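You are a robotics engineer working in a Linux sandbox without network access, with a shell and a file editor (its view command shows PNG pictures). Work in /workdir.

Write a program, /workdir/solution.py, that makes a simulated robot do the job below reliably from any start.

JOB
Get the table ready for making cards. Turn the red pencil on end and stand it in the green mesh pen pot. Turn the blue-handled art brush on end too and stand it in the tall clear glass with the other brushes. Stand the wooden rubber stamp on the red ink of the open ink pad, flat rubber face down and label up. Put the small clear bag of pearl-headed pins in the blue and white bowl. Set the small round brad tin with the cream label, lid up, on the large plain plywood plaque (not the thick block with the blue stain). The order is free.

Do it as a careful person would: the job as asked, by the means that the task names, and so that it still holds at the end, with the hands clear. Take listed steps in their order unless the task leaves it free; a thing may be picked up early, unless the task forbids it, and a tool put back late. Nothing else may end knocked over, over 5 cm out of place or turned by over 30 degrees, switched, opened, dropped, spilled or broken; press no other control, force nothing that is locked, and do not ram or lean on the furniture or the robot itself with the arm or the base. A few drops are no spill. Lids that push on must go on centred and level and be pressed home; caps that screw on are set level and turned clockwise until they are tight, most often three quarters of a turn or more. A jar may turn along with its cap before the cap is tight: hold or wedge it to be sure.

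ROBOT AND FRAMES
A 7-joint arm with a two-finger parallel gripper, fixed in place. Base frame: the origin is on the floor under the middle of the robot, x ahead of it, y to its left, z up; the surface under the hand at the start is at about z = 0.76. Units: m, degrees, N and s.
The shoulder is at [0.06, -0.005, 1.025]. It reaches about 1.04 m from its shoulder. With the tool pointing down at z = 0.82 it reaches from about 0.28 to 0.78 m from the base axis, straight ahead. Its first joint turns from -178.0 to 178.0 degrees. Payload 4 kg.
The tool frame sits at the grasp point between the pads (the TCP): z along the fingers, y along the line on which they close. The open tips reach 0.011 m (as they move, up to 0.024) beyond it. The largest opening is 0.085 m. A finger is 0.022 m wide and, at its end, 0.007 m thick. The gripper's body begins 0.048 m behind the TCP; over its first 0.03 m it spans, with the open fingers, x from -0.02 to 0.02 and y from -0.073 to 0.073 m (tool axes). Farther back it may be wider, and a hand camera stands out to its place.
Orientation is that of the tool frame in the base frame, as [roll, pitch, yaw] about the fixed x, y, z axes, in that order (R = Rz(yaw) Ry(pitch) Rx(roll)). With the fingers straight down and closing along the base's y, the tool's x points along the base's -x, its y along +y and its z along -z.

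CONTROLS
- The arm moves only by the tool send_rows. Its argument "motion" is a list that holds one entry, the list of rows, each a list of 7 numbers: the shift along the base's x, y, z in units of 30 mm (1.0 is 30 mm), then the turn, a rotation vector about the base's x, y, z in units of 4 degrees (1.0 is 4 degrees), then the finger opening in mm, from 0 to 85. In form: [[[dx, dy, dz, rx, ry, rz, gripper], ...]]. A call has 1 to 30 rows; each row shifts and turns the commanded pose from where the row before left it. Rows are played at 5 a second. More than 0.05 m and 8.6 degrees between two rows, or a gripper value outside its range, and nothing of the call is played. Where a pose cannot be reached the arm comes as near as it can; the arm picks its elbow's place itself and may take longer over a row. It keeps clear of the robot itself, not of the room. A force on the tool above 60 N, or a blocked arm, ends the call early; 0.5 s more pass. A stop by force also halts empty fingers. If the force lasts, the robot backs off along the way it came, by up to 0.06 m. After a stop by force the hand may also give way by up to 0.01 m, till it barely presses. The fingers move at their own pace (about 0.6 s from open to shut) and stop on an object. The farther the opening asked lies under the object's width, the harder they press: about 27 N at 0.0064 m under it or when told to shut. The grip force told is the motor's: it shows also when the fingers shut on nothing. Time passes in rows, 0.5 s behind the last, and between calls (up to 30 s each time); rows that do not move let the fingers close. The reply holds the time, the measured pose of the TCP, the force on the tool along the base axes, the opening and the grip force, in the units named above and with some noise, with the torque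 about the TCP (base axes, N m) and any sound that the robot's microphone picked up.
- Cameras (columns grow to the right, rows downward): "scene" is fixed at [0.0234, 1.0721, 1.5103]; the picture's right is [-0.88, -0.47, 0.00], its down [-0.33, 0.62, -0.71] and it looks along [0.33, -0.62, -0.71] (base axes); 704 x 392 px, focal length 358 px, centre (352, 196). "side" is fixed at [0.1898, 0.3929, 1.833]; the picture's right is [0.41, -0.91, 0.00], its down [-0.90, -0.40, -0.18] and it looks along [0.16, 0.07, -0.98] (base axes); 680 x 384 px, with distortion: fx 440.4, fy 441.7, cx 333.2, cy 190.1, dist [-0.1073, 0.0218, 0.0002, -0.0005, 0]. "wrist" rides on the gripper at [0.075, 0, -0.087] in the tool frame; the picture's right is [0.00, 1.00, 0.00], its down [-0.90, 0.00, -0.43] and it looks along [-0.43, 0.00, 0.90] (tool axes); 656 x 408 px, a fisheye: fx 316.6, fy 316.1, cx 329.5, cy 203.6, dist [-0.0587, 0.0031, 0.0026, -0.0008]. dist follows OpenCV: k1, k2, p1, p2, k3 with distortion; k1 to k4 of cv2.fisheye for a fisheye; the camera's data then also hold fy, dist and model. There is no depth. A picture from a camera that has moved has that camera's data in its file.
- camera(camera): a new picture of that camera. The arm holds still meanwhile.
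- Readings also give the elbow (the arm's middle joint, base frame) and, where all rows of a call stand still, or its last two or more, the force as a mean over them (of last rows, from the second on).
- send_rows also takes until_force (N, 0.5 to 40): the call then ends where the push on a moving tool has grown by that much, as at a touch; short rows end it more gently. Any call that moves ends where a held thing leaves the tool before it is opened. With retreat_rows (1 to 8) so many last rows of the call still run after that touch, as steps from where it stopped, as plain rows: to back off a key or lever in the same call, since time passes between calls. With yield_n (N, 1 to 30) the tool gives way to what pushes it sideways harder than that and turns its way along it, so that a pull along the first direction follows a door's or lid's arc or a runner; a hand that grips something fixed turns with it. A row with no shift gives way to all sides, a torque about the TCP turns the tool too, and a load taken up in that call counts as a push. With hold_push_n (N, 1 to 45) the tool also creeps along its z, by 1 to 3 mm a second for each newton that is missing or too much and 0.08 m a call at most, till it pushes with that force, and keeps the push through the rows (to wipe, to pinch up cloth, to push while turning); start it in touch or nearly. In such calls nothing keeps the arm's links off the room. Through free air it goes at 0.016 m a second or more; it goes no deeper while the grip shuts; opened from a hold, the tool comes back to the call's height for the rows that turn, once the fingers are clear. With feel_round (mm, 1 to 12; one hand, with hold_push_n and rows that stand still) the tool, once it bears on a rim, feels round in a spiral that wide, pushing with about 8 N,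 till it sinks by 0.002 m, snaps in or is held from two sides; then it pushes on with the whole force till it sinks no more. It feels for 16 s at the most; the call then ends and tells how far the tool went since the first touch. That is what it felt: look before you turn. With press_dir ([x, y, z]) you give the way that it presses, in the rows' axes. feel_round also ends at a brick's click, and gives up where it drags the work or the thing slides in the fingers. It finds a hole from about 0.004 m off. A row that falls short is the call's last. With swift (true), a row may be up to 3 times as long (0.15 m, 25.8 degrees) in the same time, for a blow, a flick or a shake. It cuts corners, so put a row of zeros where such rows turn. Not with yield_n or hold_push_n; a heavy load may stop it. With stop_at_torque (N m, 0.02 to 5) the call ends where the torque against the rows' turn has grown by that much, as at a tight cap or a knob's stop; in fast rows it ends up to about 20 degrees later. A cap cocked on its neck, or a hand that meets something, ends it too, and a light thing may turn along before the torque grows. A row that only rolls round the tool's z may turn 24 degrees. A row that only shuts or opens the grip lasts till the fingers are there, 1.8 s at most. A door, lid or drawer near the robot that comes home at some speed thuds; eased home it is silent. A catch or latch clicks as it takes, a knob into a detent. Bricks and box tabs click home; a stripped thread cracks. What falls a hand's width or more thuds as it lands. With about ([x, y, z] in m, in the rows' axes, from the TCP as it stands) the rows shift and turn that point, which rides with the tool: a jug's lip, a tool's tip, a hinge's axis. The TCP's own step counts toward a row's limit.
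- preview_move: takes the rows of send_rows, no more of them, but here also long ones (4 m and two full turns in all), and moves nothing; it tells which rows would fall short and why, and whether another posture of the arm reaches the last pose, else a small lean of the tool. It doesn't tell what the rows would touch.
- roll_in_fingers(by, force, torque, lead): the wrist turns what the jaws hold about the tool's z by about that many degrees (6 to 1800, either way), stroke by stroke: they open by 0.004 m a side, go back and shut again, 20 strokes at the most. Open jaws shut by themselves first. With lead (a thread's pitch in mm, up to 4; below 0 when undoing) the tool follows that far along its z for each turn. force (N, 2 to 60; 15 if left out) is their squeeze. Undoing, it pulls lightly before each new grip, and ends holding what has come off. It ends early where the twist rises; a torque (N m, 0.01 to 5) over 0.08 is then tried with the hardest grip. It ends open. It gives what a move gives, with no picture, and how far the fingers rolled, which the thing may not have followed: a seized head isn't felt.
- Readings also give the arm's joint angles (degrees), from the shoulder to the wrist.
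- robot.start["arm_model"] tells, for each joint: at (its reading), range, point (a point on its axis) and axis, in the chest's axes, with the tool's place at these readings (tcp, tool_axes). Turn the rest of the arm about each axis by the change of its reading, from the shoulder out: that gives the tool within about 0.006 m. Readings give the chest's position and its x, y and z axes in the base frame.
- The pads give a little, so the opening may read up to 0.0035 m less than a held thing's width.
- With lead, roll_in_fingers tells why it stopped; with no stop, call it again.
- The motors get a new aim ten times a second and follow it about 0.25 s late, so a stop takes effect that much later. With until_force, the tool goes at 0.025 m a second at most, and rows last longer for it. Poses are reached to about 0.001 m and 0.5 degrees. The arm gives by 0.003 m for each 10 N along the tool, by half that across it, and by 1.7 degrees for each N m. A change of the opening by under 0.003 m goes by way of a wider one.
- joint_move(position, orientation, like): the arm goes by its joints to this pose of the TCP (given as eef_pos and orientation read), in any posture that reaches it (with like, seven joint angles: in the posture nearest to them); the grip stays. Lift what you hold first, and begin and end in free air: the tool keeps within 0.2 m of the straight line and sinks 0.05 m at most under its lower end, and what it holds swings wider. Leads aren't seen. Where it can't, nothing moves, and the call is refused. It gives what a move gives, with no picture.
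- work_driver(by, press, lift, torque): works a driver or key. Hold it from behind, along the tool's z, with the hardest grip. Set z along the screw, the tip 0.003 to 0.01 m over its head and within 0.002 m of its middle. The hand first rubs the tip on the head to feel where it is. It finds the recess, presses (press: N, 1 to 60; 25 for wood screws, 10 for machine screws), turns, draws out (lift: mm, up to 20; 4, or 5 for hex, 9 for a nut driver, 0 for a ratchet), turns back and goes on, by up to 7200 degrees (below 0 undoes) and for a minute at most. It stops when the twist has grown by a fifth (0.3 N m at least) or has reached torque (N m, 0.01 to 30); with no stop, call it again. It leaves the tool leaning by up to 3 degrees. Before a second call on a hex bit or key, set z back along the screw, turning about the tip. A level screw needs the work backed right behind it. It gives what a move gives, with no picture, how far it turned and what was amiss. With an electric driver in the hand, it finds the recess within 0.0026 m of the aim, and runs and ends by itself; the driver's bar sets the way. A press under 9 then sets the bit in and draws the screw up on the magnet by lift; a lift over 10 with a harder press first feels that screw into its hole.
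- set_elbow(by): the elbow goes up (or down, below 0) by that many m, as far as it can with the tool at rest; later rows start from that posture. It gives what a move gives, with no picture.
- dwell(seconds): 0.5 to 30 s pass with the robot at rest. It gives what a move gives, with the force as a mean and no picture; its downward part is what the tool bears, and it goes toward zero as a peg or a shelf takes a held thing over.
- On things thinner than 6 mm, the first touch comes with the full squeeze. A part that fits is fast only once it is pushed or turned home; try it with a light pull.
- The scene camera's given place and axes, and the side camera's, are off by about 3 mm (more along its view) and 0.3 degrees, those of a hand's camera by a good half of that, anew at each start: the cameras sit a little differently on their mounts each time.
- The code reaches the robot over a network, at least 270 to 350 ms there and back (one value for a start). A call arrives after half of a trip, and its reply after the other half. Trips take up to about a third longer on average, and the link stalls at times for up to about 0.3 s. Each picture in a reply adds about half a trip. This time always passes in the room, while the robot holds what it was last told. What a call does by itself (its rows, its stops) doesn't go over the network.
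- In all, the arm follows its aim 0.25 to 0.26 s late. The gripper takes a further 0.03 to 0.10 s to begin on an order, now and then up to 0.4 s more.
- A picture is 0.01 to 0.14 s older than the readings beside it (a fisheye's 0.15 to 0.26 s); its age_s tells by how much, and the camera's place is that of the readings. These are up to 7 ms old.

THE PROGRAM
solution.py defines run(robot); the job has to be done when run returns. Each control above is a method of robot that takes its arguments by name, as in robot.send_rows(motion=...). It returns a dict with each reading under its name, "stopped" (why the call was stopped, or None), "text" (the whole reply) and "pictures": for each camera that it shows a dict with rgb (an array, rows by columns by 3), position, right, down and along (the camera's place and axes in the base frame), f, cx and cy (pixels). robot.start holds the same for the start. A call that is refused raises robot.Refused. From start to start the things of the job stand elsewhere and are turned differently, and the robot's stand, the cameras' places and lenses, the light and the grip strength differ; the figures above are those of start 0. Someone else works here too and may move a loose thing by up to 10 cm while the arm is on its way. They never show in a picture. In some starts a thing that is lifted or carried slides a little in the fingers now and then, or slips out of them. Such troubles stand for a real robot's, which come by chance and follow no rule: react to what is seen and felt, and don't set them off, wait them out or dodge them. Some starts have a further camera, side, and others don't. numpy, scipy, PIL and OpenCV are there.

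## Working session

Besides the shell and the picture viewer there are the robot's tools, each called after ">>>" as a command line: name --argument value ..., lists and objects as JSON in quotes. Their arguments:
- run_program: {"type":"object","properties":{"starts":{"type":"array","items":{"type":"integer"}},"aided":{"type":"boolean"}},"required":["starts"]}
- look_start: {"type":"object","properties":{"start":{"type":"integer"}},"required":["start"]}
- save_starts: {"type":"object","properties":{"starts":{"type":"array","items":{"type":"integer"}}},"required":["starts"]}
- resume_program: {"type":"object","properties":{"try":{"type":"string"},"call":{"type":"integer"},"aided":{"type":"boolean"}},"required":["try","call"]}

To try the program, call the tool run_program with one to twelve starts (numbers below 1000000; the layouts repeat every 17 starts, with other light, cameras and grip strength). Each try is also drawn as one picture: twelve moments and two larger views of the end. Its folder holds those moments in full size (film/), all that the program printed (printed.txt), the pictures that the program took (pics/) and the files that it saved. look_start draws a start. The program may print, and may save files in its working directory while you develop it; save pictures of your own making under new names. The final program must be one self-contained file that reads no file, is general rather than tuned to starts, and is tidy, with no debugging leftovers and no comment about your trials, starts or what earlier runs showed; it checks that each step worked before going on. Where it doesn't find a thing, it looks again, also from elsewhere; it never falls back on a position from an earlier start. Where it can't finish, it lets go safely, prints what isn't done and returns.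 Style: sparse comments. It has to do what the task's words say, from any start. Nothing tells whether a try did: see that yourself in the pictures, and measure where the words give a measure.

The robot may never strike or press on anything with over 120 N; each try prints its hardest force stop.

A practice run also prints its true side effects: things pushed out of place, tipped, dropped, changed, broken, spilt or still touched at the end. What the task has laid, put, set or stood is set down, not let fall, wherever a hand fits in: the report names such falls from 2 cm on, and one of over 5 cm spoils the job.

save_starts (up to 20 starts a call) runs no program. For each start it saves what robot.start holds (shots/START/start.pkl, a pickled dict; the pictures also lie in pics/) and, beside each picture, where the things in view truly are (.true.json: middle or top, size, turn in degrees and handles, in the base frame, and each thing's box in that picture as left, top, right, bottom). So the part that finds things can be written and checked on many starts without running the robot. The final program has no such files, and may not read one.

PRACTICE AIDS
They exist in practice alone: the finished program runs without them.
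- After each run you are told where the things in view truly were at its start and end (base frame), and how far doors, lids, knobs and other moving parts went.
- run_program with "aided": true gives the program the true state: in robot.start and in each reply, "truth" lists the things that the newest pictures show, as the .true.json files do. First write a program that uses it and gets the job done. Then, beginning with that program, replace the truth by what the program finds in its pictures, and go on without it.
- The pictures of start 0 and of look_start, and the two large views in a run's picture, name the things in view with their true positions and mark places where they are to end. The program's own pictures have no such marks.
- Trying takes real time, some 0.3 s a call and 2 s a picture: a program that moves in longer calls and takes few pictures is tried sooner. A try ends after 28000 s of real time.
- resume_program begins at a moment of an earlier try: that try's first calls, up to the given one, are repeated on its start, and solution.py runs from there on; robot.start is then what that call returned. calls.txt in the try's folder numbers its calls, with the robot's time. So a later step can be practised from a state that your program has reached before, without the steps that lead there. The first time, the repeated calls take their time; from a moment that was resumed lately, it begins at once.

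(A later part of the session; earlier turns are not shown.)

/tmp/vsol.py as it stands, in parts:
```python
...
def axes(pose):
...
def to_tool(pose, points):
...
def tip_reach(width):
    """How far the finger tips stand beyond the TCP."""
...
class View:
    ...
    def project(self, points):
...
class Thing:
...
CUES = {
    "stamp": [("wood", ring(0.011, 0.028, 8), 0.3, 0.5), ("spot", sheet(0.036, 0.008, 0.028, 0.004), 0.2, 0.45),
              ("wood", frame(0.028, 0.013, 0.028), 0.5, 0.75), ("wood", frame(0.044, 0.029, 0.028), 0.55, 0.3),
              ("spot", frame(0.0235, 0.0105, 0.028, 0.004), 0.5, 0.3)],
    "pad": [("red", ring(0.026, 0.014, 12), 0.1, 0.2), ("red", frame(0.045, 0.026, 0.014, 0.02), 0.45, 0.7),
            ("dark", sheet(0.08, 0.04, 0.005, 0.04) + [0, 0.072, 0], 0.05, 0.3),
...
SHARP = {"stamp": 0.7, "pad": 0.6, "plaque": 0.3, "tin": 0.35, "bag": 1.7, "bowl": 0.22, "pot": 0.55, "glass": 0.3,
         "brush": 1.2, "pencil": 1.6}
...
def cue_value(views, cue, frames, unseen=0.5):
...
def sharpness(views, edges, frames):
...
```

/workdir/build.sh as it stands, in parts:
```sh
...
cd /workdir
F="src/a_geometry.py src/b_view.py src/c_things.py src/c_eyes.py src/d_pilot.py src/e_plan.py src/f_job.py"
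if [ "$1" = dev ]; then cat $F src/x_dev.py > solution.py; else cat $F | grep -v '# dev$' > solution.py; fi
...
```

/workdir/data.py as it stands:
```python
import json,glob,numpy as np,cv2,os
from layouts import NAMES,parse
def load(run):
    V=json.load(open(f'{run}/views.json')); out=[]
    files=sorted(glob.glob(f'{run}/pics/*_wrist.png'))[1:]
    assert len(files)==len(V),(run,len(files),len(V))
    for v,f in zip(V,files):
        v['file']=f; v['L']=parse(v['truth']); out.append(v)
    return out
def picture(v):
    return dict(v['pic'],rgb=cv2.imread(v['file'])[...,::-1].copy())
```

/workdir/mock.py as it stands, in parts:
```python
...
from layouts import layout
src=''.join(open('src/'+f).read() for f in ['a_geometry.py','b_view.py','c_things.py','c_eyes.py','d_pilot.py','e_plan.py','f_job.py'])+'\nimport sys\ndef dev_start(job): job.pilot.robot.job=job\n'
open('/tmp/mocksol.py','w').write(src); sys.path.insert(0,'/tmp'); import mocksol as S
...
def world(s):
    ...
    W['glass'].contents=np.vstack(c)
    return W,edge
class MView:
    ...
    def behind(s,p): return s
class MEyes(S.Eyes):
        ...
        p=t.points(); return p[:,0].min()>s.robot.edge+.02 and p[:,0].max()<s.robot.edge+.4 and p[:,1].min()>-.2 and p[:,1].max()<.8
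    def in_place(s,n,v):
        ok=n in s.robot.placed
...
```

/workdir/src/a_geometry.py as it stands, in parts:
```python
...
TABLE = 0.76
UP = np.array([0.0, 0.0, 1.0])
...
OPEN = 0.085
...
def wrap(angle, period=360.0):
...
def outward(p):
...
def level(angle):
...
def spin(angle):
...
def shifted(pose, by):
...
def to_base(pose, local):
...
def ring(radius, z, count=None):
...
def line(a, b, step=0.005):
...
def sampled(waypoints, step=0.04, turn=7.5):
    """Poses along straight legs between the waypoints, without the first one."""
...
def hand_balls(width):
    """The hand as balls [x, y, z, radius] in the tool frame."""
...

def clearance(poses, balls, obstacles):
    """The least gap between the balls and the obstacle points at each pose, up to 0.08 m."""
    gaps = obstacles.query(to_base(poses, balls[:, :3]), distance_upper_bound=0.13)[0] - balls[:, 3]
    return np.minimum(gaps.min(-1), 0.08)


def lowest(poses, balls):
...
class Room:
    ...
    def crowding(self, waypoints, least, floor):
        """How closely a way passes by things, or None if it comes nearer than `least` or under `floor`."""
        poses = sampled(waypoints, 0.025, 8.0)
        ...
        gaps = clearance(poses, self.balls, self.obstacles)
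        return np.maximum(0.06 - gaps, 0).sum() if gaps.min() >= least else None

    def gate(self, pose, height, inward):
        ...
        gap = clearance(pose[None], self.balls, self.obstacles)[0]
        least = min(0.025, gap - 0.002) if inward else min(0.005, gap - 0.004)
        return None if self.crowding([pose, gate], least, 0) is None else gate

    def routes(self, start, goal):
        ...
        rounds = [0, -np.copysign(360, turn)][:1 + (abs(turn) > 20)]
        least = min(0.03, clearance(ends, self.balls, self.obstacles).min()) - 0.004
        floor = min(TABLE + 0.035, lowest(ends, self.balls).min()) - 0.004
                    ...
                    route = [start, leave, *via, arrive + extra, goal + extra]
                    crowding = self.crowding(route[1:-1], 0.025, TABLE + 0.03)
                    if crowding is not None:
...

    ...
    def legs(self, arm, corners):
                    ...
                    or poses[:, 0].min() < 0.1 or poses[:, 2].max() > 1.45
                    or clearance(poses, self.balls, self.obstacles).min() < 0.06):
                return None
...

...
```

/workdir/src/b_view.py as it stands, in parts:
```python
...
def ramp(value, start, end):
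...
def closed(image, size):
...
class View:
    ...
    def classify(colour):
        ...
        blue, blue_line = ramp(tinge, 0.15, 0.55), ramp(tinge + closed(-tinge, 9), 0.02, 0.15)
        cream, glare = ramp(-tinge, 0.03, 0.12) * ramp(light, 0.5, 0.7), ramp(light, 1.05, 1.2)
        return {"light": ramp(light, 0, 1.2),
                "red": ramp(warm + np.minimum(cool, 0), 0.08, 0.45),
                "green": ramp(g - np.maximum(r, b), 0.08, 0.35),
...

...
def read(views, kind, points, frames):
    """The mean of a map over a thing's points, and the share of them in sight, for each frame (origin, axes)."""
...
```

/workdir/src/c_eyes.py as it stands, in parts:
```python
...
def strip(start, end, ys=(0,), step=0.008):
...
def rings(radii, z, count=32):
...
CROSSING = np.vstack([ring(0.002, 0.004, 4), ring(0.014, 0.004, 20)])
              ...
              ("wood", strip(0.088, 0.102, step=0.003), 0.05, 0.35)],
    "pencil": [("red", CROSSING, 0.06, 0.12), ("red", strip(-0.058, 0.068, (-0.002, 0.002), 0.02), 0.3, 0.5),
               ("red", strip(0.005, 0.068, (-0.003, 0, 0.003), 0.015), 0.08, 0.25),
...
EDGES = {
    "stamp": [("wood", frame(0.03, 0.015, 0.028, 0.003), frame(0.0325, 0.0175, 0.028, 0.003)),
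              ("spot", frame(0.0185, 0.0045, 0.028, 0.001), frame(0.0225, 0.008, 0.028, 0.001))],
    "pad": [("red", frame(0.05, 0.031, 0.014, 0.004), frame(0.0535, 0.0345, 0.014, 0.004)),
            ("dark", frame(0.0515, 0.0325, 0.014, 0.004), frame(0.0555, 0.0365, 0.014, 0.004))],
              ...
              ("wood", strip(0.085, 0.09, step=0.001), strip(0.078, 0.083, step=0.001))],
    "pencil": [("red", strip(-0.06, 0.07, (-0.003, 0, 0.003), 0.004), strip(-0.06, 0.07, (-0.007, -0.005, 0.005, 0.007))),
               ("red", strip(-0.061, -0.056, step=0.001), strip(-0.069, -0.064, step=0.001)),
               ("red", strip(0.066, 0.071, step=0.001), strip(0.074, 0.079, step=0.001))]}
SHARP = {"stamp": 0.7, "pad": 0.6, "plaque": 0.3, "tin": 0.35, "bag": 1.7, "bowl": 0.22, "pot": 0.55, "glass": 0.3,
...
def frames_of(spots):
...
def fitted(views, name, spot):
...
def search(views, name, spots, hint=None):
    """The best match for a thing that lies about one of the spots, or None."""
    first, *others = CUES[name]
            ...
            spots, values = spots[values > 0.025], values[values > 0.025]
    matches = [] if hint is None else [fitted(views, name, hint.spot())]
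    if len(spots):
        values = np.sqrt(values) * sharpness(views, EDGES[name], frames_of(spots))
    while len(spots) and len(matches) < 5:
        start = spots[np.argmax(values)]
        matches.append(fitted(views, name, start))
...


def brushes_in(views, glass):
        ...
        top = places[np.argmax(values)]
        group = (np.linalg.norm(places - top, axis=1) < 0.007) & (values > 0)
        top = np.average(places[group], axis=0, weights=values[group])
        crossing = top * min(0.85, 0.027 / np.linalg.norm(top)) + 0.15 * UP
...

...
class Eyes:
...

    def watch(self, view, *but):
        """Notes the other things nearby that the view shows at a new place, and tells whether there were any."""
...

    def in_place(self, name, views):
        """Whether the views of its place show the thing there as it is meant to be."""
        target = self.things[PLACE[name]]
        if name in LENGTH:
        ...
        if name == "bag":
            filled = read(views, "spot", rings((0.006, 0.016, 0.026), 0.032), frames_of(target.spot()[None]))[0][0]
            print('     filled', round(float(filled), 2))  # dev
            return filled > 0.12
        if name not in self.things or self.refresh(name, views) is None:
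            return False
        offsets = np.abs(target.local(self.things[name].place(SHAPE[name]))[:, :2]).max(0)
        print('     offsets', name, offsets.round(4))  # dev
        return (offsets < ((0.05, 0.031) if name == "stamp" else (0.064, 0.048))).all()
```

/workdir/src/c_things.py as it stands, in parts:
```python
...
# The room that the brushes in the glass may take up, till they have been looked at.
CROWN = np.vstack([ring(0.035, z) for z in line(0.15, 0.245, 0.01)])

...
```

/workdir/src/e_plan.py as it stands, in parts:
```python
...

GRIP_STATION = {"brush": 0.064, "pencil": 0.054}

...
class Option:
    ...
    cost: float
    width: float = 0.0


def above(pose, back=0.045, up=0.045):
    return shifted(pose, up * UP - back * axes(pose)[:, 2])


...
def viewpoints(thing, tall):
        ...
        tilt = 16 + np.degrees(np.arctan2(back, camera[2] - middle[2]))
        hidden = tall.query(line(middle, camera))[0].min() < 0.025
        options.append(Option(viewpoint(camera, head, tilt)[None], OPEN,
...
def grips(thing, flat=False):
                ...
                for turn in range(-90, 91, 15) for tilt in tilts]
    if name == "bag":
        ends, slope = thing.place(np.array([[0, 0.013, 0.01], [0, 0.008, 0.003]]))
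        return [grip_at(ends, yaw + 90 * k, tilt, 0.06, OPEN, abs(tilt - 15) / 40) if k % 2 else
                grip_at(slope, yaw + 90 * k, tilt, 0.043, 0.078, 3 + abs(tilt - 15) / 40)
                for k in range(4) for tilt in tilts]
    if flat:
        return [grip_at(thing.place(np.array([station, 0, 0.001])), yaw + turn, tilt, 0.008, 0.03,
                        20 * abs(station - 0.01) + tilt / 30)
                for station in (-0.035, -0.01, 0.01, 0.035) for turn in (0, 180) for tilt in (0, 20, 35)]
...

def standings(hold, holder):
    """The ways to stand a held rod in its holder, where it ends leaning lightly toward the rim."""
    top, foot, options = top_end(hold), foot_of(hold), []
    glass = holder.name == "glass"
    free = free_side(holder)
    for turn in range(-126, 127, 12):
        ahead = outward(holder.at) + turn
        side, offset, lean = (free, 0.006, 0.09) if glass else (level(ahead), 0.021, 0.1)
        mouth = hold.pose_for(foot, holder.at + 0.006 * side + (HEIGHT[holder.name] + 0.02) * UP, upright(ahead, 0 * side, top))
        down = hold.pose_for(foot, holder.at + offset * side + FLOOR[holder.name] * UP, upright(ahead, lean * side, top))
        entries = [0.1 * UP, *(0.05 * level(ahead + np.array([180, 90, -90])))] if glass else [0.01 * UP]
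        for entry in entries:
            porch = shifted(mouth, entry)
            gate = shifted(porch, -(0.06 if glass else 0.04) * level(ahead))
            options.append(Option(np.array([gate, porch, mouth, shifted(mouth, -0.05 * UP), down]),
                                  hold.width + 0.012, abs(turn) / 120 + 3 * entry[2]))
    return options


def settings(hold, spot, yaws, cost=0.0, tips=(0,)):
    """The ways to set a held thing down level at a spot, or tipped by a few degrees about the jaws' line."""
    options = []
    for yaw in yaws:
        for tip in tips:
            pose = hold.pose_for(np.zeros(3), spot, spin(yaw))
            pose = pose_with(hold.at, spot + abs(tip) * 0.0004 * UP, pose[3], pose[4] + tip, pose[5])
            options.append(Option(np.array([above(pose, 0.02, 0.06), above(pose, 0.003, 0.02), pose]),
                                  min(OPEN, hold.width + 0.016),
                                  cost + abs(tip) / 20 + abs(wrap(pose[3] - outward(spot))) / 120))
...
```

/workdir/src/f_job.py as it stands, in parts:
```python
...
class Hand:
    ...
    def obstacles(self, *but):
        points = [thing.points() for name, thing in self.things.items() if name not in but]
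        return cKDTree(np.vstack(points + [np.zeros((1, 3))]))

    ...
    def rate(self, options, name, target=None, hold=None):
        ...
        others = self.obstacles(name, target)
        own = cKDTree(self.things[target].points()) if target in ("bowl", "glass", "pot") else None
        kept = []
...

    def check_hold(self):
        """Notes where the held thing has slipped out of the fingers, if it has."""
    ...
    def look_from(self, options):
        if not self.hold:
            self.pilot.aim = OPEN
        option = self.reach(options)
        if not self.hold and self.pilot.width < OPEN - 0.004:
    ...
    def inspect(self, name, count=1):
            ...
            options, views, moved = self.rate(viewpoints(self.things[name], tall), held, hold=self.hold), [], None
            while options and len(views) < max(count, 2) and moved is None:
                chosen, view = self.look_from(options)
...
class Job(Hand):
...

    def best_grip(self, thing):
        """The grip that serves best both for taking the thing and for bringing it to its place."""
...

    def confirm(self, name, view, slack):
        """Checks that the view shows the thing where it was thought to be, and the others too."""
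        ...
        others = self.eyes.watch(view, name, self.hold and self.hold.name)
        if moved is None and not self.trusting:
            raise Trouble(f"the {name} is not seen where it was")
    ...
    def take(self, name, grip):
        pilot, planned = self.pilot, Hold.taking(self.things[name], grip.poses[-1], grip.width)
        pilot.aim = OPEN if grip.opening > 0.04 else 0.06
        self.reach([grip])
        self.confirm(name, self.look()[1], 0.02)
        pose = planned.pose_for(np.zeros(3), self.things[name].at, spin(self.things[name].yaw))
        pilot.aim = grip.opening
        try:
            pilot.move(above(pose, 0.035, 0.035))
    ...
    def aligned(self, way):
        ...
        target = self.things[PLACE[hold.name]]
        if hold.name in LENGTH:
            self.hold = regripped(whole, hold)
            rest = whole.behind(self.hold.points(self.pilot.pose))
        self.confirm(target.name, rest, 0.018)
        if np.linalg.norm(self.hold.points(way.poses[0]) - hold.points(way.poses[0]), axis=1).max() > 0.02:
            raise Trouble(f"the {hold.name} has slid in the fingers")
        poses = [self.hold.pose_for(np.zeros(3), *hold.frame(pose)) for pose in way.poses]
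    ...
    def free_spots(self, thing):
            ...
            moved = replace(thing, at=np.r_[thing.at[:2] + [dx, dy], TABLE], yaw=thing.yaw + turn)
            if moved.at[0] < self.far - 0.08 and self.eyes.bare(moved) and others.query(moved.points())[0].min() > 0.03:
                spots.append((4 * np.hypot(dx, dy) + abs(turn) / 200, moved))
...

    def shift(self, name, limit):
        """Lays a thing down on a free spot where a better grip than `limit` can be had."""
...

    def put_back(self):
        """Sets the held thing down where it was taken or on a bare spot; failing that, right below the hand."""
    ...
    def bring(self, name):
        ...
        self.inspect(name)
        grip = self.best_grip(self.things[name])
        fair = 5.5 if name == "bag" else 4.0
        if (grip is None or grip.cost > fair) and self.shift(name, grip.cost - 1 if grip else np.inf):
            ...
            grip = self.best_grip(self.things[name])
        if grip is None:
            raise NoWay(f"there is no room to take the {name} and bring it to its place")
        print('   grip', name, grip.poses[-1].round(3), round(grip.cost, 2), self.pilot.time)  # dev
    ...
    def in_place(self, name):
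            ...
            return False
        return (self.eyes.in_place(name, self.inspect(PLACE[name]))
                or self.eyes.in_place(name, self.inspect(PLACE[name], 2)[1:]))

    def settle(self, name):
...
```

```bash
cd /workdir && cp -r src src_bak2 && python3 - <<'E'
import re
def sub(f,a,b,n=1):
    s=open('src/'+f).read(); assert s.count(a)>=1,(f,a); assert n==0 or s.count(a)==n,(f,a,s.count(a)); open('src/'+f,'w').write(s.replace(a,b))
# obstacles with a margin round tall things
sub('a_geometry.py','''def clearance(poses, balls, obstacles):
    """The least gap between the balls and the obstacle points at each pose, up to 0.08 m."""
    gaps = obstacles.query(to_base(poses, balls[:, :3]), distance_upper_bound=0.13)[0] - balls[:, 3]
    return np.minimum(gaps.min(-1), 0.08)
''','''class Obstacles:
    """Things to keep clear of; those that tip easily get a margin."""

    def __init__(self, things):
        groups = {}
        for thing in things:
            groups.setdefault(0.008 * (thing.name in ("glass", "pot")), []).append(thing.points())
        self.trees = {margin: cKDTree(np.vstack(points)) for margin, points in groups.items()}

    def gaps(self, points):
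        gaps = np.full(points.shape[:-1], 0.13)
        for margin, tree in self.trees.items():
            gaps = np.minimum(gaps, tree.query(points, distance_upper_bound=0.14)[0] - margin)
        return gaps


def clearance(poses, balls, obstacles):
    """The least gap between the balls and the obstacles at each pose, up to 0.08 m."""
    return np.minimum((obstacles.gaps(to_base(poses, balls[:, :3])) - balls[:, 3]).min(-1), 0.08)
''')
sub('a_geometry.py','''        """How closely a way passes by things, or None if it comes nearer than `least` or under `floor`."""''',
'''        """How closely a way passes by things; None if it is under `floor` or nearer than `least` (at start, at end)."""''')
sub('a_geometry.py','''        return np.maximum(0.06 - gaps, 0).sum() if gaps.min() >= least else None''',
'''        return np.maximum(0.055 - gaps, 0).sum() if (gaps >= np.linspace(*least, len(gaps) + 1)[1:]).all() else None''')
sub('a_geometry.py','''        least = min(0.025, gap - 0.002) if inward else min(0.005, gap - 0.004)
        return None if self.crowding([pose, gate], least, 0) is None else gate''','''        least = min(0.02, gap - 0.002) if inward else min(0.003, gap - 0.003)
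        return None if self.crowding([pose, gate], (least, least), 0) is None else gate''')
sub('a_geometry.py','''        least = min(0.03, clearance(ends, self.balls, self.obstacles).min()) - 0.004''','''        least = np.minimum(0.024, clearance(ends, self.balls, self.obstacles)) - 0.004''')
sub('a_geometry.py','self.crowding(route[1:-1], 0.025, TABLE + 0.03)','self.crowding(route[1:-1], (0.02, 0.02), TABLE + 0.03)')
sub('a_geometry.py','self.obstacles).min() < 0.06):','self.obstacles).min() < 0.055):')
sub('c_things.py','CROWN = np.vstack([ring(0.035, z) for z in line(0.15, 0.245, 0.01)])','CROWN = cup(0.03, 0.042, 0.09) + 0.15 * UP')
# pictures
sub('b_view.py','''        return {"light": ramp(light, 0, 1.2),
                "red": ramp(warm + np.minimum(cool, 0), 0.08, 0.45),''','''        red = ramp(warm + np.minimum(cool, 0), 0.08, 0.45)
        return {"light": ramp(light, 0, 1.2),
                "red": red,
                "lacquer": closed(red, 9),''')
sub('b_view.py','ramp(light, 0.5, 0.7), ramp(light, 1.05, 1.2)','ramp(light, 0.42, 0.62), ramp(light, 1.05, 1.2)')
sub('c_eyes.py','''    "pencil": [("red", CROSSING, 0.06, 0.12), ("red", strip(-0.058, 0.068, (-0.002, 0.002), 0.02), 0.3, 0.5),''',
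'''    "pencil": [("red", CROSSING, 0.06, 0.12), ("lacquer", strip(-0.058, 0.068, (-0.002, 0.002), 0.02), 0.3, 0.5),''')
sub('c_eyes.py','''    "pencil": [("red", strip(-0.06, 0.07, (-0.003, 0, 0.003), 0.004), strip(-0.06, 0.07, (-0.007, -0.005, 0.005, 0.007))),
               ("red", strip(-0.061, -0.056, step=0.001), strip(-0.069, -0.064, step=0.001)),
               ("red", strip(0.066, 0.071, step=0.001), strip(0.074, 0.079, step=0.001))]}''',
'''    "pencil": [("lacquer", strip(-0.06, 0.07, (-0.003, 0, 0.003), 0.004), strip(-0.06, 0.07, (-0.007, -0.005, 0.005, 0.007))),
               ("lacquer", strip(-0.061, -0.056, step=0.001), strip(-0.069, -0.064, step=0.001)),
               ("lacquer", strip(0.066, 0.071, step=0.001), strip(0.074, 0.079, step=0.001))]}''')
sub('c_eyes.py','''    """The best match for a thing that lies about one of the spots, or None."""''','''    """The best match for a thing that lies about one of the spots, or None; less is asked of it at the hint."""''')
sub('c_eyes.py','''    matches = [] if hint is None else [fitted(views, name, hint.spot())]
''','''    matches = []
    if hint is not None:
        match = fitted(views, name, hint.spot())
        matches.append(replace(match, score=min(1, (3 if match.apart(hint) < 0.01 else 1) * match.score)))
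''')
sub('c_eyes.py','''        group = (np.linalg.norm(places - top, axis=1) < 0.007) & (values > 0)
''','''        group = (np.linalg.norm(places - top, axis=1) < 0.008) & (values > 0)
''')
sub('c_eyes.py','''    def watch(self, view, *but):''','''    def hidden(self, name, view):
        return read([view], *EDGES[name][0][:2], frames_of(self.things[name].spot()[None]))[1][0] < 0.35

    def watch(self, view, *but):''')
sub('c_eyes.py','''    def in_place(self, name, views):
        """Whether the views of its place show the thing there as it is meant to be."""
''','''    def shows_inside(self, name, views):
        """Whether the views show a rod standing in its holder, or the bag lying in the bowl."""
''')
sub('c_eyes.py','''        if name == "bag":
            filled = read(views, "spot", rings((0.006, 0.016, 0.026), 0.032), frames_of(target.spot()[None]))[0][0]
            print('     filled', round(float(filled), 2))  # dev
            return filled > 0.12
        if name not in self.things or self.refresh(name, views) is None:
            return False
        offsets = np.abs(target.local(self.things[name].place(SHAPE[name]))[:, :2]).max(0)
''','''        filled = read(views, "spot", rings((0.006, 0.016, 0.026), 0.032), frames_of(target.spot()[None]))[0][0]
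        print('     filled', round(float(filled), 2))  # dev
        return filled > 0.12

    def rests_on(self, name):
        """Whether the stamp is wholly on the ink, or the tin well on the plaque."""
        offsets = np.abs(self.things[PLACE[name]].local(self.things[name].place(SHAPE[name]))[:, :2]).max(0)
''')
# plans
sub('e_plan.py','GRIP_STATION = {"brush": 0.064, "pencil": 0.054}','GRIP_STATION = {"brush": 0.069, "pencil": 0.054}')
sub('e_plan.py','''    width: float = 0.0

''','''    width: float = 0.0

    def __post_init__(self):
        self.poses[:, 3] = self.poses[0, 3] + wrap(self.poses[:, 3] - self.poses[0, 3])

''')
sub('e_plan.py','hidden = tall.query(line(middle, camera))[0].min() < 0.025','hidden = tall.gaps(line(middle, camera)).min() < 0.02')
s=open('src/e_plan.py').read()
a=s.index('def standings('); b=s.index('def settings(')
s=s[:a]+'''def standings(hold, holder):
    """The ways to stand a held rod in its holder, where it ends leaning lightly toward the rim.

    The hand turns about the rod on the way down, so that it can end beside what stands there already.
    """
    top, foot, options = top_end(hold), foot_of(hold), []
    glass = holder.name == "glass"
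    free, height = free_side(holder), HEIGHT[holder.name]
    for turn in range(-120, 121, 8):
        first, last = outward(holder.at) + np.clip(turn, -48, 48), outward(holder.at) + turn
        side, offset, lean = (free, 0.006, 0.09) if glass else (level(last), 0.021, 0.1)
        mouth, inside, down = (hold.pose_for(foot, holder.at + out * side + z * UP, upright(ahead, slope * side, top))
                               for out, z, ahead, slope in ((0.006, height + 0.02, first, 0), (0.006, 0.55 * height, last, 0),
                                                            (offset, FLOOR[holder.name], last, lean)))
        entries = [0.1 * UP, *(0.05 * level(first + np.array([180, 90, -90])))] if glass else [0.01 * UP]
        for entry in entries:
            porch = shifted(mouth, entry)
            gate = shifted(porch, -(0.06 if glass else 0.04) * level(first))
            options.append(Option(np.array([gate, porch, mouth, inside, down]), hold.width + 0.012,
                                  abs(turn) / 160 + 3 * entry[2]))
    return options


'''+s[b:]
open('src/e_plan.py','w').write(s)
sub('e_plan.py','''            options.append(Option(np.array([above(pose, 0.02, 0.06), above(pose, 0.003, 0.02), pose]),
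                                  min(OPEN, hold.width + 0.016),''','''            hover = shifted(above(pose, 0.02, 0.055), -0.03 * (hold.name != "bag") * level(pose[3]))
            options.append(Option(np.array([hover, above(pose, 0.003, 0.02), pose]), min(OPEN, hold.width + 0.016),''')
# the job
sub('f_job.py','''        points = [thing.points() for name, thing in self.things.items() if name not in but]
        return cKDTree(np.vstack(points + [np.zeros((1, 3))]))''','''        return Obstacles(thing for name, thing in self.things.items() if name not in but)''')
s=open('src/f_job.py').read()
a=s.index('        own = cKDTree(self.things[target]'); b=s.index('    def check_hold(')
s=s[:a]+'''        own = Obstacles([self.things[target]] if target in ("bowl", "glass", "pot") else [])
        kept = []
        for option, room, forearm in zip(options, rooms, arm.forearm(postures)):
            if room < 3:
                continue
            balls, hover = hand_balls(option.opening), option.poses[:1]
            gap = min(clearance(option.poses, balls, others).min(), others.gaps(forearm).min() - 0.06)
            if hold:
                gap = min(gap, clearance(hover, hold.balls(), others)[0], lowest(hover, hold.balls())[0] - TABLE)
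            if gap < 0.002:
                continue
            close = clearance(sampled(option.poses, 0.02), balls, own).min() if own.trees else 1.0
            if own.trees and name in LENGTH and hold:
                close = min(close, clearance(sampled(option.poses[:3], 0.01), hold.balls(), own).min() + 0.004)
            beyond = max(0, to_base(option.poses[-1], balls[:, :3])[:, 0].max() - self.far)
            cost = max(0, 15 - room) / 6 + 130 * max(0, 0.02 - gap) + 200 * max(0, 0.015 - close) + 10 * beyond
            if close > -0.01:
                kept.append(replace(option, cost=option.cost + cost))
        return sorted(kept, key=lambda option: option.cost)

'''+s[b:]
a=s.index('    def best_grip('); b=s.index('    def confirm(')
s=s[:a]+'''    def best_grip(self, thing, onward):
        """The grip that serves best both for taking the thing and for placing it; `onward` keeps the placing costs."""
        best, seat = None, PLACE[thing.name] if thing.at[2] > TABLE + 0.004 else None
        for grip in self.rate(grips(thing), thing.name, seat):
            if best and grip.cost > best.cost:
                break
            kind = (round(grip.poses[-1, 4]), grip.width)
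            if kind not in onward:
                ways = self.ways_to_place(Hold.taking(thing, grip.poses[-1], grip.width))
                onward[kind] = ways[0].cost if ways else np.inf
            if grip.cost + onward[kind] < (best.cost if best else np.inf):
                best = replace(grip, cost=grip.cost + onward[kind])
        return best

'''+s[b:]
a=s.index('    def shift('); b=s.index('    def put_back(')
s=s[:a]+'''    def shift(self, name, limit, onward):
        """Lays a thing down on a free spot, if taking it from there costs less than `limit` in all."""
        thing, best = self.things[name], None
        firsts = self.rate(grips(thing, flat=True), name)[:5]
        for cost, moved in self.free_spots(thing)[:250 * bool(firsts)]:
            if best and cost + firsts[0].cost + min(onward.values()) > limit - 0.3:
                break
            second = self.best_grip(moved, onward)
            for first in firsts:
                if second and cost + first.cost + second.cost < limit:
                    hold = Hold.taking(thing, first.poses[-1], first.width)
                    ways = self.rate(settings(hold, moved.at, [moved.yaw], cost + first.cost + second.cost), name, hold=hold)
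                    if ways and ways[0].cost < limit:
                        best, limit = (first, moved), ways[0].cost
        if best:
            first, moved = best
            print('   shift', name, round(limit, 2), (moved.spot() - thing.spot()).round(3), round(first.cost, 2))  # dev
            self.take(name, first)
            self.set_down(self.reach(settings(self.hold, moved.at, [moved.yaw])))
        return best is not None

'''+s[b:]
a=s.index('        grip = self.best_grip(self.things[name])\n        fair'); b=s.index('        if grip is None:\n            raise NoWay')
s=s[:a]+'''        onward = {}
        grip = self.best_grip(self.things[name], onward)
        fair = 5.0 if name == "bag" else 3.5
        if (grip is None or grip.cost > fair) and self.shift(name, grip.cost - 0.5 if grip else np.inf, onward):
            self.inspect(name)
            grip = self.best_grip(self.things[name], onward)
'''+s[b:]
open('src/f_job.py','w').write(s)
sub('f_job.py','''        if not self.hold:
            self.pilot.aim = OPEN
        option = self.reach(options)''','''        option = self.reach(options)''')
sub('f_job.py','len(views) < max(count, 2) and','len(views) < 3 and')
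sub('f_job.py','''        if moved is None and not self.trusting:''','''        if moved is None and not self.trusting and not self.eyes.hidden(name, view):''')
sub('f_job.py','''        pilot.aim = OPEN if grip.opening > 0.04 else 0.06
''','''        pilot.aim = grip.opening
''')
sub('f_job.py','''        pilot.aim = grip.opening
        try:''','''        try:''')
sub('f_job.py','''        if hold.name in LENGTH:
            self.hold = regripped(whole, hold)
            rest = whole.behind(self.hold.points(self.pilot.pose))
''','''        if hold.name in LENGTH:
            foot = to_base(whole.pose, hold.place(foot_of(hold)[None]))[0]
            if Obstacles([target]).gaps(line(whole.position, foot)).min() > 0.01:
                self.hold = regripped(whole, hold)
                rest = whole.behind(self.hold.points(whole.pose))
''')
sub('f_job.py','others.query(moved.points())[0].min() > 0.03','others.gaps(moved.points()).min() > 0.03')
sub('f_job.py','''        return (self.eyes.in_place(name, self.inspect(PLACE[name]))
                or self.eyes.in_place(name, self.inspect(PLACE[name], 2)[1:]))
''','''        views = self.inspect(PLACE[name])
        if name in ("stamp", "tin"):
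            if name not in self.things or self.eyes.refresh(name, views) is None:
                self.inspect(name)
            return self.eyes.rests_on(name)
        return self.eyes.shows_inside(name, views) or self.eyes.shows_inside(name, self.inspect(PLACE[name], 2)[1:])
''')
m=open('mock.py').read()
m=m.replace("    def in_place(s,n,v):","    def hidden(s,n,v): return False\n    def rests_on(s,n): return n in s.robot.placed\n    def shows_inside(s,n,v):")
a=m.index("    c=[]\n"); b=m.index("    return W,edge")
m=m[:a]+"    W['glass'].contents=np.vstack([line(a,b) for a,b in (([.009,.002,.014],[.031,.01,.238]),([.006,.008,.014],[.021,.025,.238]),([-.012,-.007,.014],[-.015,.037,.234]))])@spin(W['glass'].yaw).T\n"+m[b:]
open('mock.py','w').write(m)
E
export OMP_NUM_THREADS=1 OPENBLAS_NUM_THREADS=1; python3 t15.py | sed 's/np.int64//g'; time python3 mock.py 0 17
```

```text
stamp 64 hidden 0 true<.3/.1/.05 [(0), (0), (0)] err [0.002 0.004 0.008] | false 248 >.3/.1/.05/.02 [(0), (1), (1), (2)]
pad 28 hidden 7 true<.3/.1/.05 [(0), (0), (0)] err [0.002 0.004 0.004] | false 121 >.3/.1/.05/.02 [(4), (8), (13), (13)]
plaque 29 hidden 1 true<.3/.1/.05 [(0), (0), (0)] err [0.002 0.004 0.004] | false 106 >.3/.1/.05/.02 [(0), (8), (12), (13)]
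tin 61 hidden 3 true<.3/.1/.05 [(7), (5), (5)] err [0.002 0.004 0.005] | false 240 >.3/.1/.05/.02 [(0), (0), (1), (1)]
bag 59 hidden 0 true<.3/.1/.05 [(2), (1), (1)] err [0.003 0.004 0.005] | false 224 >.3/.1/.05/.02 [(0), (0), (0), (0)]
bowl 29 hidden 0 true<.3/.1/.05 [(0), (0), (0)] err [0.002 0.004 0.004] | false 95 >.3/.1/.05/.02 [(0), (0), (0), (0)]
pot 58 hidden 0 true<.3/.1/.05 [(0), (0), (0)] err [0.002 0.004 0.005] | false 216 >.3/.1/.05/.02 [(0), (0), (1), (1)]
glass 22 hidden 3 true<.3/.1/.05 [(0), (0), (0)] err [0.003 0.005 0.005] | false 86 >.3/.1/.05/.02 [(0), (0), (0), (0)]
brush 57 hidden 1 true<.3/.1/.05 [(1), (0), (0)] err [0.002 0.004 0.006] | false 207 >.3/.1/.05/.02 [(0), (0), (0), (1)]
pencil 63 hidden 4 true<.3/.1/.05 [(5), (2), (0)] err [0.003 0.008 0.008] | false 245 >.3/.1/.05/.02 [(0), (0), (0), (1)]
[('_start38', 18, 'tin', 0.01, 1.0, 0.25), ('start112', 12, 'bag', 0.0, 0.49, 0.8), ('start207', 21, 'tin', 0.02, 1.0, 0.22), ('start207', 22, 'tin', 0.0, 1.0, 0.08), ('start207', 79, 'tin', 0.01, 1.0, 0.22), ('start207', 80, 'tin', 0.01, 1.0, 0.21), ('start219', 36, 'pencil', 0.06, 0.39, 1.85), ('start219', 78, 'pencil', 0.06, 1.0, 1.78)]
1 t=296 calls=129 pics=62 jumps=0 cpu=19 placed=5 ['brush'] ['st1.03', 'ti0.0', 'ba2.36', 'br0.78', 'pe2.29'] [] []
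0 t=295 calls=129 pics=62 jumps=0 cpu=19 placed=5 ['brush'] ['st1.41', 'ti0.16', 'ba3.54', 'br2.92', 'pe1.31'] [] ['DBG 9 [  0.624   0.291   1.052 116.973 -36.316   6.12 ] [  0.627   0.279   1.021 116.973 -36.316   6.12 ] out of reach', 'brush: the arm fell short']
2 t=253 calls=111 pics=58 jumps=0 cpu=12 placed=5 [] ['st0.5', 'ti0.32', 'ba1.98', 'br0.6', 'pe0.08'] [] []
3 t=299 calls=130 pics=62 jumps=0 cpu=19 placed=5 ['brush'] ['st0.59', 'ti0.0', 'ba1.97', 'br0.9', 'pe0.03'] [] []
5 t=289 calls=127 pics=62 jumps=0 cpu=17 placed=5 ['brush'] ['st1.21', 'ti0.18', 'ba2.56', 'br0.9', 'pe0.28'] [] []
4 t=311 calls=131 pics=65 jumps=0 cpu=26 placed=5 ['brush'] ['st3.51', 'ti0.0', 'ba2.9', 'br0.65', 'pe1.74'] [] []
7 t=259 calls=112 pics=58 jumps=0 cpu=11 placed=5 [] ['st0.67', 'ti0.18', 'ba2.57', 'br0.6', 'pe0.23'] [] []
6 t=283 calls=127 pics=62 jumps=0 cpu=17 placed=5 ['brush'] ['st0.73', 'ti0.0', 'ba4.73', 'br0.98', 'pe0.28'] [] []
8 t=267 calls=113 pics=58 jumps=0 cpu=15 placed=5 [] ['st3.28', 'ti0.0', 'ba2.74', 'br1.86', 'pe0.21'] [] ['DBG 9 [  0.665   0.051   1.052 -76.865 -36.325  -6.117] [  0.66    0.062   1.021 -76.865 -36.325  -6.117] out of reach', 'brush: the arm fell short']
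9 t=299 calls=129 pics=62 jumps=0 cpu=17 placed=5 ['brush'] ['st3.03', 'ti0.18', 'ba2.29', 'br0.73', 'pe0.03'] [] []
10 t=356 calls=161 pics=70 jumps=0 cpu=28 placed=5 ['stamp', 'brush', 'pencil'] ['st1.28', 'ti0.18', 'ba3.1', 'br0.75', 'pe0.23'] [] []
11 t=300 calls=131 pics=62 jumps=0 cpu=27 placed=5 ['pencil'] ['st1.09', 'ti0.18', 'ba5.45', 'br0.8', 'pe0.53'] [] []
12 t=281 calls=127 pics=62 jumps=0 cpu=19 placed=5 ['brush'] ['st0.76', 'ti0.24', 'ba1.88', 'br1.0', 'pe0.03'] [] []
13 t=294 calls=129 pics=62 jumps=0 cpu=16 placed=5 ['brush'] ['st0.91', 'ti0.0', 'ba1.99', 'br0.75', 'pe0.63'] [] []
14 t=288 calls=128 pics=62 jumps=0 cpu=14 placed=5 ['brush'] ['st1.63', 'ti0.0', 'ba2.5', 'br0.8', 'pe0.23'] [] []
15 t=365 calls=162 pics=70 jumps=0 cpu=29 placed=5 ['stamp', 'brush', 'pencil'] ['st0.69', 'ti0.0', 'ba1.98', 'br1.54', 'pe0.23'] [] ['DBG 9 [   0.718   -0.107    1.053 -107.252  -35.409   -6.275] [   0.719   -0.092    1.012 -107.252  -35.409   -6.275] out of reach', 'brush: the arm fell short']
16 t=330 calls=143 pics=66 jumps=0 cpu=28 placed=5 ['stamp', 'brush'] ['st0.62', 'ti0.0', 'ba1.98', 'br1.47', 'pe0.08'] [] ['DBG 9 [  0.62   -0.021   1.05   69.611 -38.431   4.781] [  0.618  -0.025   1.04   69.611 -38.431   4.781] out of reach', 'brush: the arm fell short']
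real	2m52.684s
user	5m33.330s
sys	0m0.293s
```

```bash
cd /workdir && export OMP_NUM_THREADS=1 OPENBLAS_NUM_THREADS=1 && cat > t14.py <<'E'
from vis import *
def cues(w,name,spot):
    fr=S.frames_of(spot[None]); return [(c[0],round(float(S.read([w],c[0],c[1],fr)[0][0]),2),round(float(S.cue_value([w],c,fr)[0]),2)) for c in S.CUES[name][1:]]
for run,idx,name in (('012_start204',(24,28,32),'tin'),('010_start38',(18,),'tin'),('012_start219',(64,65,69,77,78),'pencil')):
    V=load(f'runs/{run}')
    for i in idx:
        v=V[i]; w=view(v); t=v['L'][name]; sp=np.array([t[0],t[1],t[3]-S.HEIGHT[name]/2,t[2]]); f=S.fitted([w],name,sp)
        print(run,i,name,v['tag'],f.spot()-sp,round(float(f.score),2),round(float(f.seen),2),round(float(f.sharp),2),cues(w,name,f.spot()))
ims=[]
v=load('runs/012_start219')[78]; w=view(v); im=picture(v)['rgb']/255.; t=v['L']['pencil']; T=S.Thing('pencil',np.array([t[0],t[1],.76]),t[2])
for x in (-.086,-.079,-.062,.072,.086):
    p=w.project(T.place(np.array([[x,0,.004]])))[0]; cv2.line(im,(int(p[0])+12,int(p[1])),(int(p[0])+22,int(p[1])),(0,1,0),1)
ims=[im[:,260:400],w.maps['red'][:,260:400],w.maps['lacquer'][:,260:400]]
v=load('runs/010_start38')[18]; w=view(v); ims+=[picture(v)['rgb'][:,260:400]/255.,w.maps['cream'][:,260:400]]
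save('a.png',grid(ims,5),2)
E
python3 t14.py
```

```text
012_start204 24 tin look/take/bring [-0.  0.  0.  0.] 0.26 1.0 0.64 [('label', 0.32, 0.26), ('wood', 0.0, 1.0), ('line', 0.0, 1.0), ('print', 0.21, 1.0), ('red', 0.04, 1.0), ('spot', 0.26, 1.0)]
012_start204 28 tin look/take/bring [-0.  0.  0.  0.] 0.26 1.0 0.65 [('label', 0.32, 0.26), ('wood', 0.0, 1.0), ('line', 0.0, 1.0), ('print', 0.19, 1.0), ('red', 0.04, 1.0), ('spot', 0.26, 1.0)]
012_start204 32 tin look/take/bring [0. 0. 0. 0.] 0.27 1.0 0.66 [('label', 0.33, 0.27), ('wood', 0.0, 1.0), ('line', 0.0, 1.0), ('print', 0.21, 1.0), ('red', 0.04, 1.0), ('spot', 0.26, 1.0)]
010_start38 18 tin deliver/do [ 0.    -0.003  0.     0.   ] 0.01 1.0 0.25 [('label', 0.81, 1.0), ('wood', 0.0, 1.0), ('line', 0.09, 0.02), ('print', 0.29, 1.0), ('red', 0.01, 1.0), ('spot', 0.22, 1.0)]
012_start219 64 pencil look/take/bring [ 0.008 -0.     0.     0.733] 1.0 1.0 2.42 [('lacquer', 0.97, 1.0), ('red', 0.78, 1.0), ('red', 0.84, 1.0), ('red', 0.0, 1.0), ('red', 0.0, 1.0), ('red', 0.0, 1.0), ('red', 0.57, 1.0), ('red', 0.0, 1.0)]
012_start219 65 pencil look/take/bring [ 0.004 -0.002  0.    -1.666] 0.4 1.0 2.21 [('lacquer', 0.79, 1.0), ('red', 0.77, 1.0), ('red', 0.67, 1.0), ('red', 0.0, 1.0), ('red', 0.0, 1.0), ('red', 0.01, 1.0), ('red', 0.1, 0.4), ('red', 0.0, 1.0)]
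012_start219 69 pencil look/take/bring [0.004 0.    0.    1.732] 0.88 1.0 2.06 [('lacquer', 0.8, 1.0), ('red', 0.77, 1.0), ('red', 0.67, 1.0), ('red', 0.0, 1.0), ('red', 0.0, 1.0), ('red', 0.06, 1.0), ('red', 0.18, 0.88), ('red', 0.0, 1.0)]
012_start219 77 pencil look/take/bring [0.003 0.    0.    1.732] 0.94 1.0 2.12 [('lacquer', 0.79, 1.0), ('red', 0.78, 1.0), ('red', 0.67, 1.0), ('red', 0.0, 1.0), ('red', 0.0, 1.0), ('red', 0.05, 1.0), ('red', 0.19, 0.94), ('red', 0.0, 1.0)]
012_start219 78 pencil look/take/bring [ 0.002 -0.002  0.    -2.465] 0.06 1.0 1.78 [('lacquer', 0.65, 1.0), ('red', 0.48, 1.0), ('red', 0.74, 1.0), ('red', 0.0, 1.0), ('red', 0.0, 1.0), ('red', 0.1, 1.0), ('red', 0.04, 0.06), ('red', 0.0, 1.0)]
```

View /workdir/v/a.png

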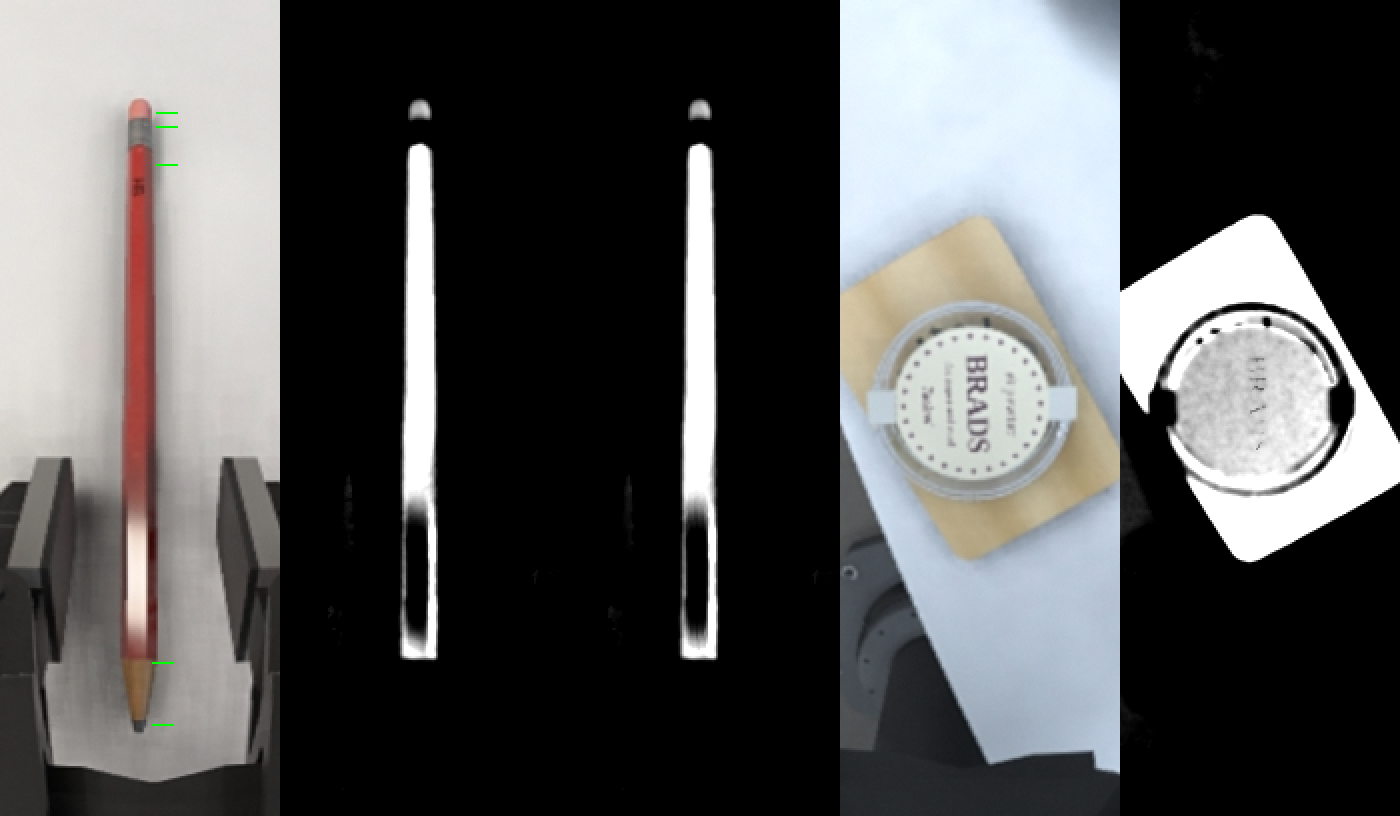

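```bash
cd /workdir && export OMP_NUM_THREADS=1 OPENBLAS_NUM_THREADS=1 && cat > t23.py <<'E'
# truth-based camera offset per run
from vis import *
from scipy.optimize import minimize
from scipy.spatial.transform import Rotation
from multiprocessing import Pool
import pickle,copy
def one(run):
    items=[]
    for i,v in enumerate(load(run)):
        cam=np.array(v['pic']['position']); L=[]
        for n,t in v['L'].items():
            if n not in('stamp','pad','plaque','tin','bowl','glass','pencil','brush') or v.get('hold') and v['hold']['name']==n or t[4]>3: continue
            z=t[3]-S.HEIGHT[n]/2 if n!='pad' else S.TABLE
            if abs(z-S.TABLE)>.003: continue
            spot=np.array([t[0],t[1],S.TABLE,t[2]])
            if np.linalg.norm(spot[:3]-cam)<.45: L.append((n,spot))
        if L:
            w=view(v)
            for n,spot in L:
                f=S.fitted([w],n,spot)
                if f.score>.5 and f.seen>.8: items.append((w,n,spot))
    items=items[::max(1,len(items)//45)]
    def cost(x):
        tot=0
        for w,n,spot in items:
            u=copy.copy(w); A=S.axes(w.pose); u.position=w.position+A@x[:3]/1000
            u.matrix=(w.matrix@(A@Rotation.from_rotvec(x[3:]*.1,degrees=True).as_matrix()@A.T).T).astype(np.float32)
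            tot+=S.sharpness([u],S.EDGES[n],S.frames_of(spot[None]))[0]/S.SHARP[n]
        return -tot/len(items)+.002*(x[3:]**2).sum()
    r=minimize(cost,np.zeros(6),method='Powell',options=dict(xtol=.05,ftol=1e-3,maxiter=4))
    return run,len(items),r.x,-cost(np.zeros(6)),-r.fun
if __name__=='__main__':
    R=Pool(2).map(one,sorted(glob.glob('/workdir/runs/01[0-9]_*')),1); pickle.dump(R,open('camtrue.pkl','wb'))
    for r in R: print(r[0][-12:],r[1],r[2].round(1),round(r[3],2),round(r[4],2))
E
time python3 t23.py
cat > t24.py <<'E'
from vis import *
ims=[]
for run in ('012_start204','012_start219','011_start110'):
    V=load('runs/'+run)[:6]; print([v['width'] for v in V], S.to_tool(np.array(V[0]['pose']),np.array(V[0]['pic']['position'])),V[0]['pic']['f'],V[0]['pic']['cx'],V[0]['pic']['cy'])
    im=np.median([picture(v)['rgb'] for v in V],axis=0)/255.; w=view(V[0]); im=cv2.resize(im[225:385,120:540],None,fx=3,fy=3,interpolation=cv2.INTER_CUBIC)
    tip=S.tip_reach(.085)
    for s in(-1,1):
        for x in(-.011,.011):
            for y in(.0425,.0495):
                for z in(tip,tip-.0375):
                    p=(w.project(S.to_base(w.pose,np.array([[x,s*y,z]])))[0]-[120,225]+.5)*3-.5; cv2.circle(im,(int(round(p[0])),int(round(p[1]))),2,(1,0,0),-1)
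    ims.append(im)
save('a.png',grid(ims,1))
E
python3 t24.py
```

```text
s/010_start1 43 [-1.7 -0.5 -0.3  0.2  0.4 -0.9] 1.32 1.54
/010_start20 38 [-1.6 -0.6  0.4  0.2  0.3  0.2] 1.53 1.83
/010_start38 42 [-0.4  1.7 -2.8  0.   0.6 -0.4] 1.11 1.68
/010_start56 38 [-0.5  1.2  2.8 -0.  -2.3 -0.6] 1.21 1.74
011_start102 22 [ 2.3  0.9 -4.5  1.3  1.9  1.1] 1.0 1.92
011_start108 16 [ 1.1  0.4 -0.8  0.4  1.   0.4] 1.78 2.22
011_start109 15 [ 1.2  2.8 -2.9 -0.5 -0.2  1.3] 0.89 2.02
011_start110 19 [-0.1  1.7 -2.7  0.   1.  -1.8] 1.15 1.93
011_start111 19 [ 0.5  1.   0.6  2.7 -0.3 -0.8] 1.88 2.04
011_start112 23 [ 1.2  1.7 -0.6 -0.1  0.6  1.7] 1.18 1.97
011_start113 16 [-0.1  1.9 -0.5  0.7 -0.2 -0.1] 1.55 2.05
011_start114 18 [ 1.2 -0.1 -1.6  0.1  1.  -0.3] 1.65 2.16
011_start115 21 [-1.7 -1.   1.   0.5 -0.3 -1.3] 1.51 2.2
011_start116 19 [-0.4  1.8 -1.   0.9 -0.5  2.2] 1.65 2.08
011_start117 22 [-0.1 -0.8 -0.5 -0.8 -1.2  0.5] 1.9 2.07
011_start118 18 [ 1.8  0.6 -4.   0.9 -0.7 -1.8] 1.21 1.96
012_start204 75 [-1.9  1.   2.6 -0.4 -3.7 -1. ] 0.99 1.81
012_start207 51 [ 2.8  1.9 -2.7  1.3 -1.1  0.8] 1.16 1.73
012_start219 45 [-2.4 -1.7  0.5  0.8 -1.1 -0.5] 0.82 1.62
[0.0852, 0.0852, 0.0852, 0.0852, 0.0852, 0.0852] [ 0.076 -0.001 -0.086] 316.6 329.5 203.6
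[0.0851, 0.0851, 0.0851, 0.0851, 0.0851, 0.0851] [ 0.074  0.001 -0.088] 316.6 329.5 203.6
[0.0855, 0.0855, 0.0855, 0.0855, 0.0855, 0.0855] [ 0.075 -0.001 -0.087] 316.6 329.5 203.6
real	0m35.849s
user	1m2.168s
sys	0m3.086s
```

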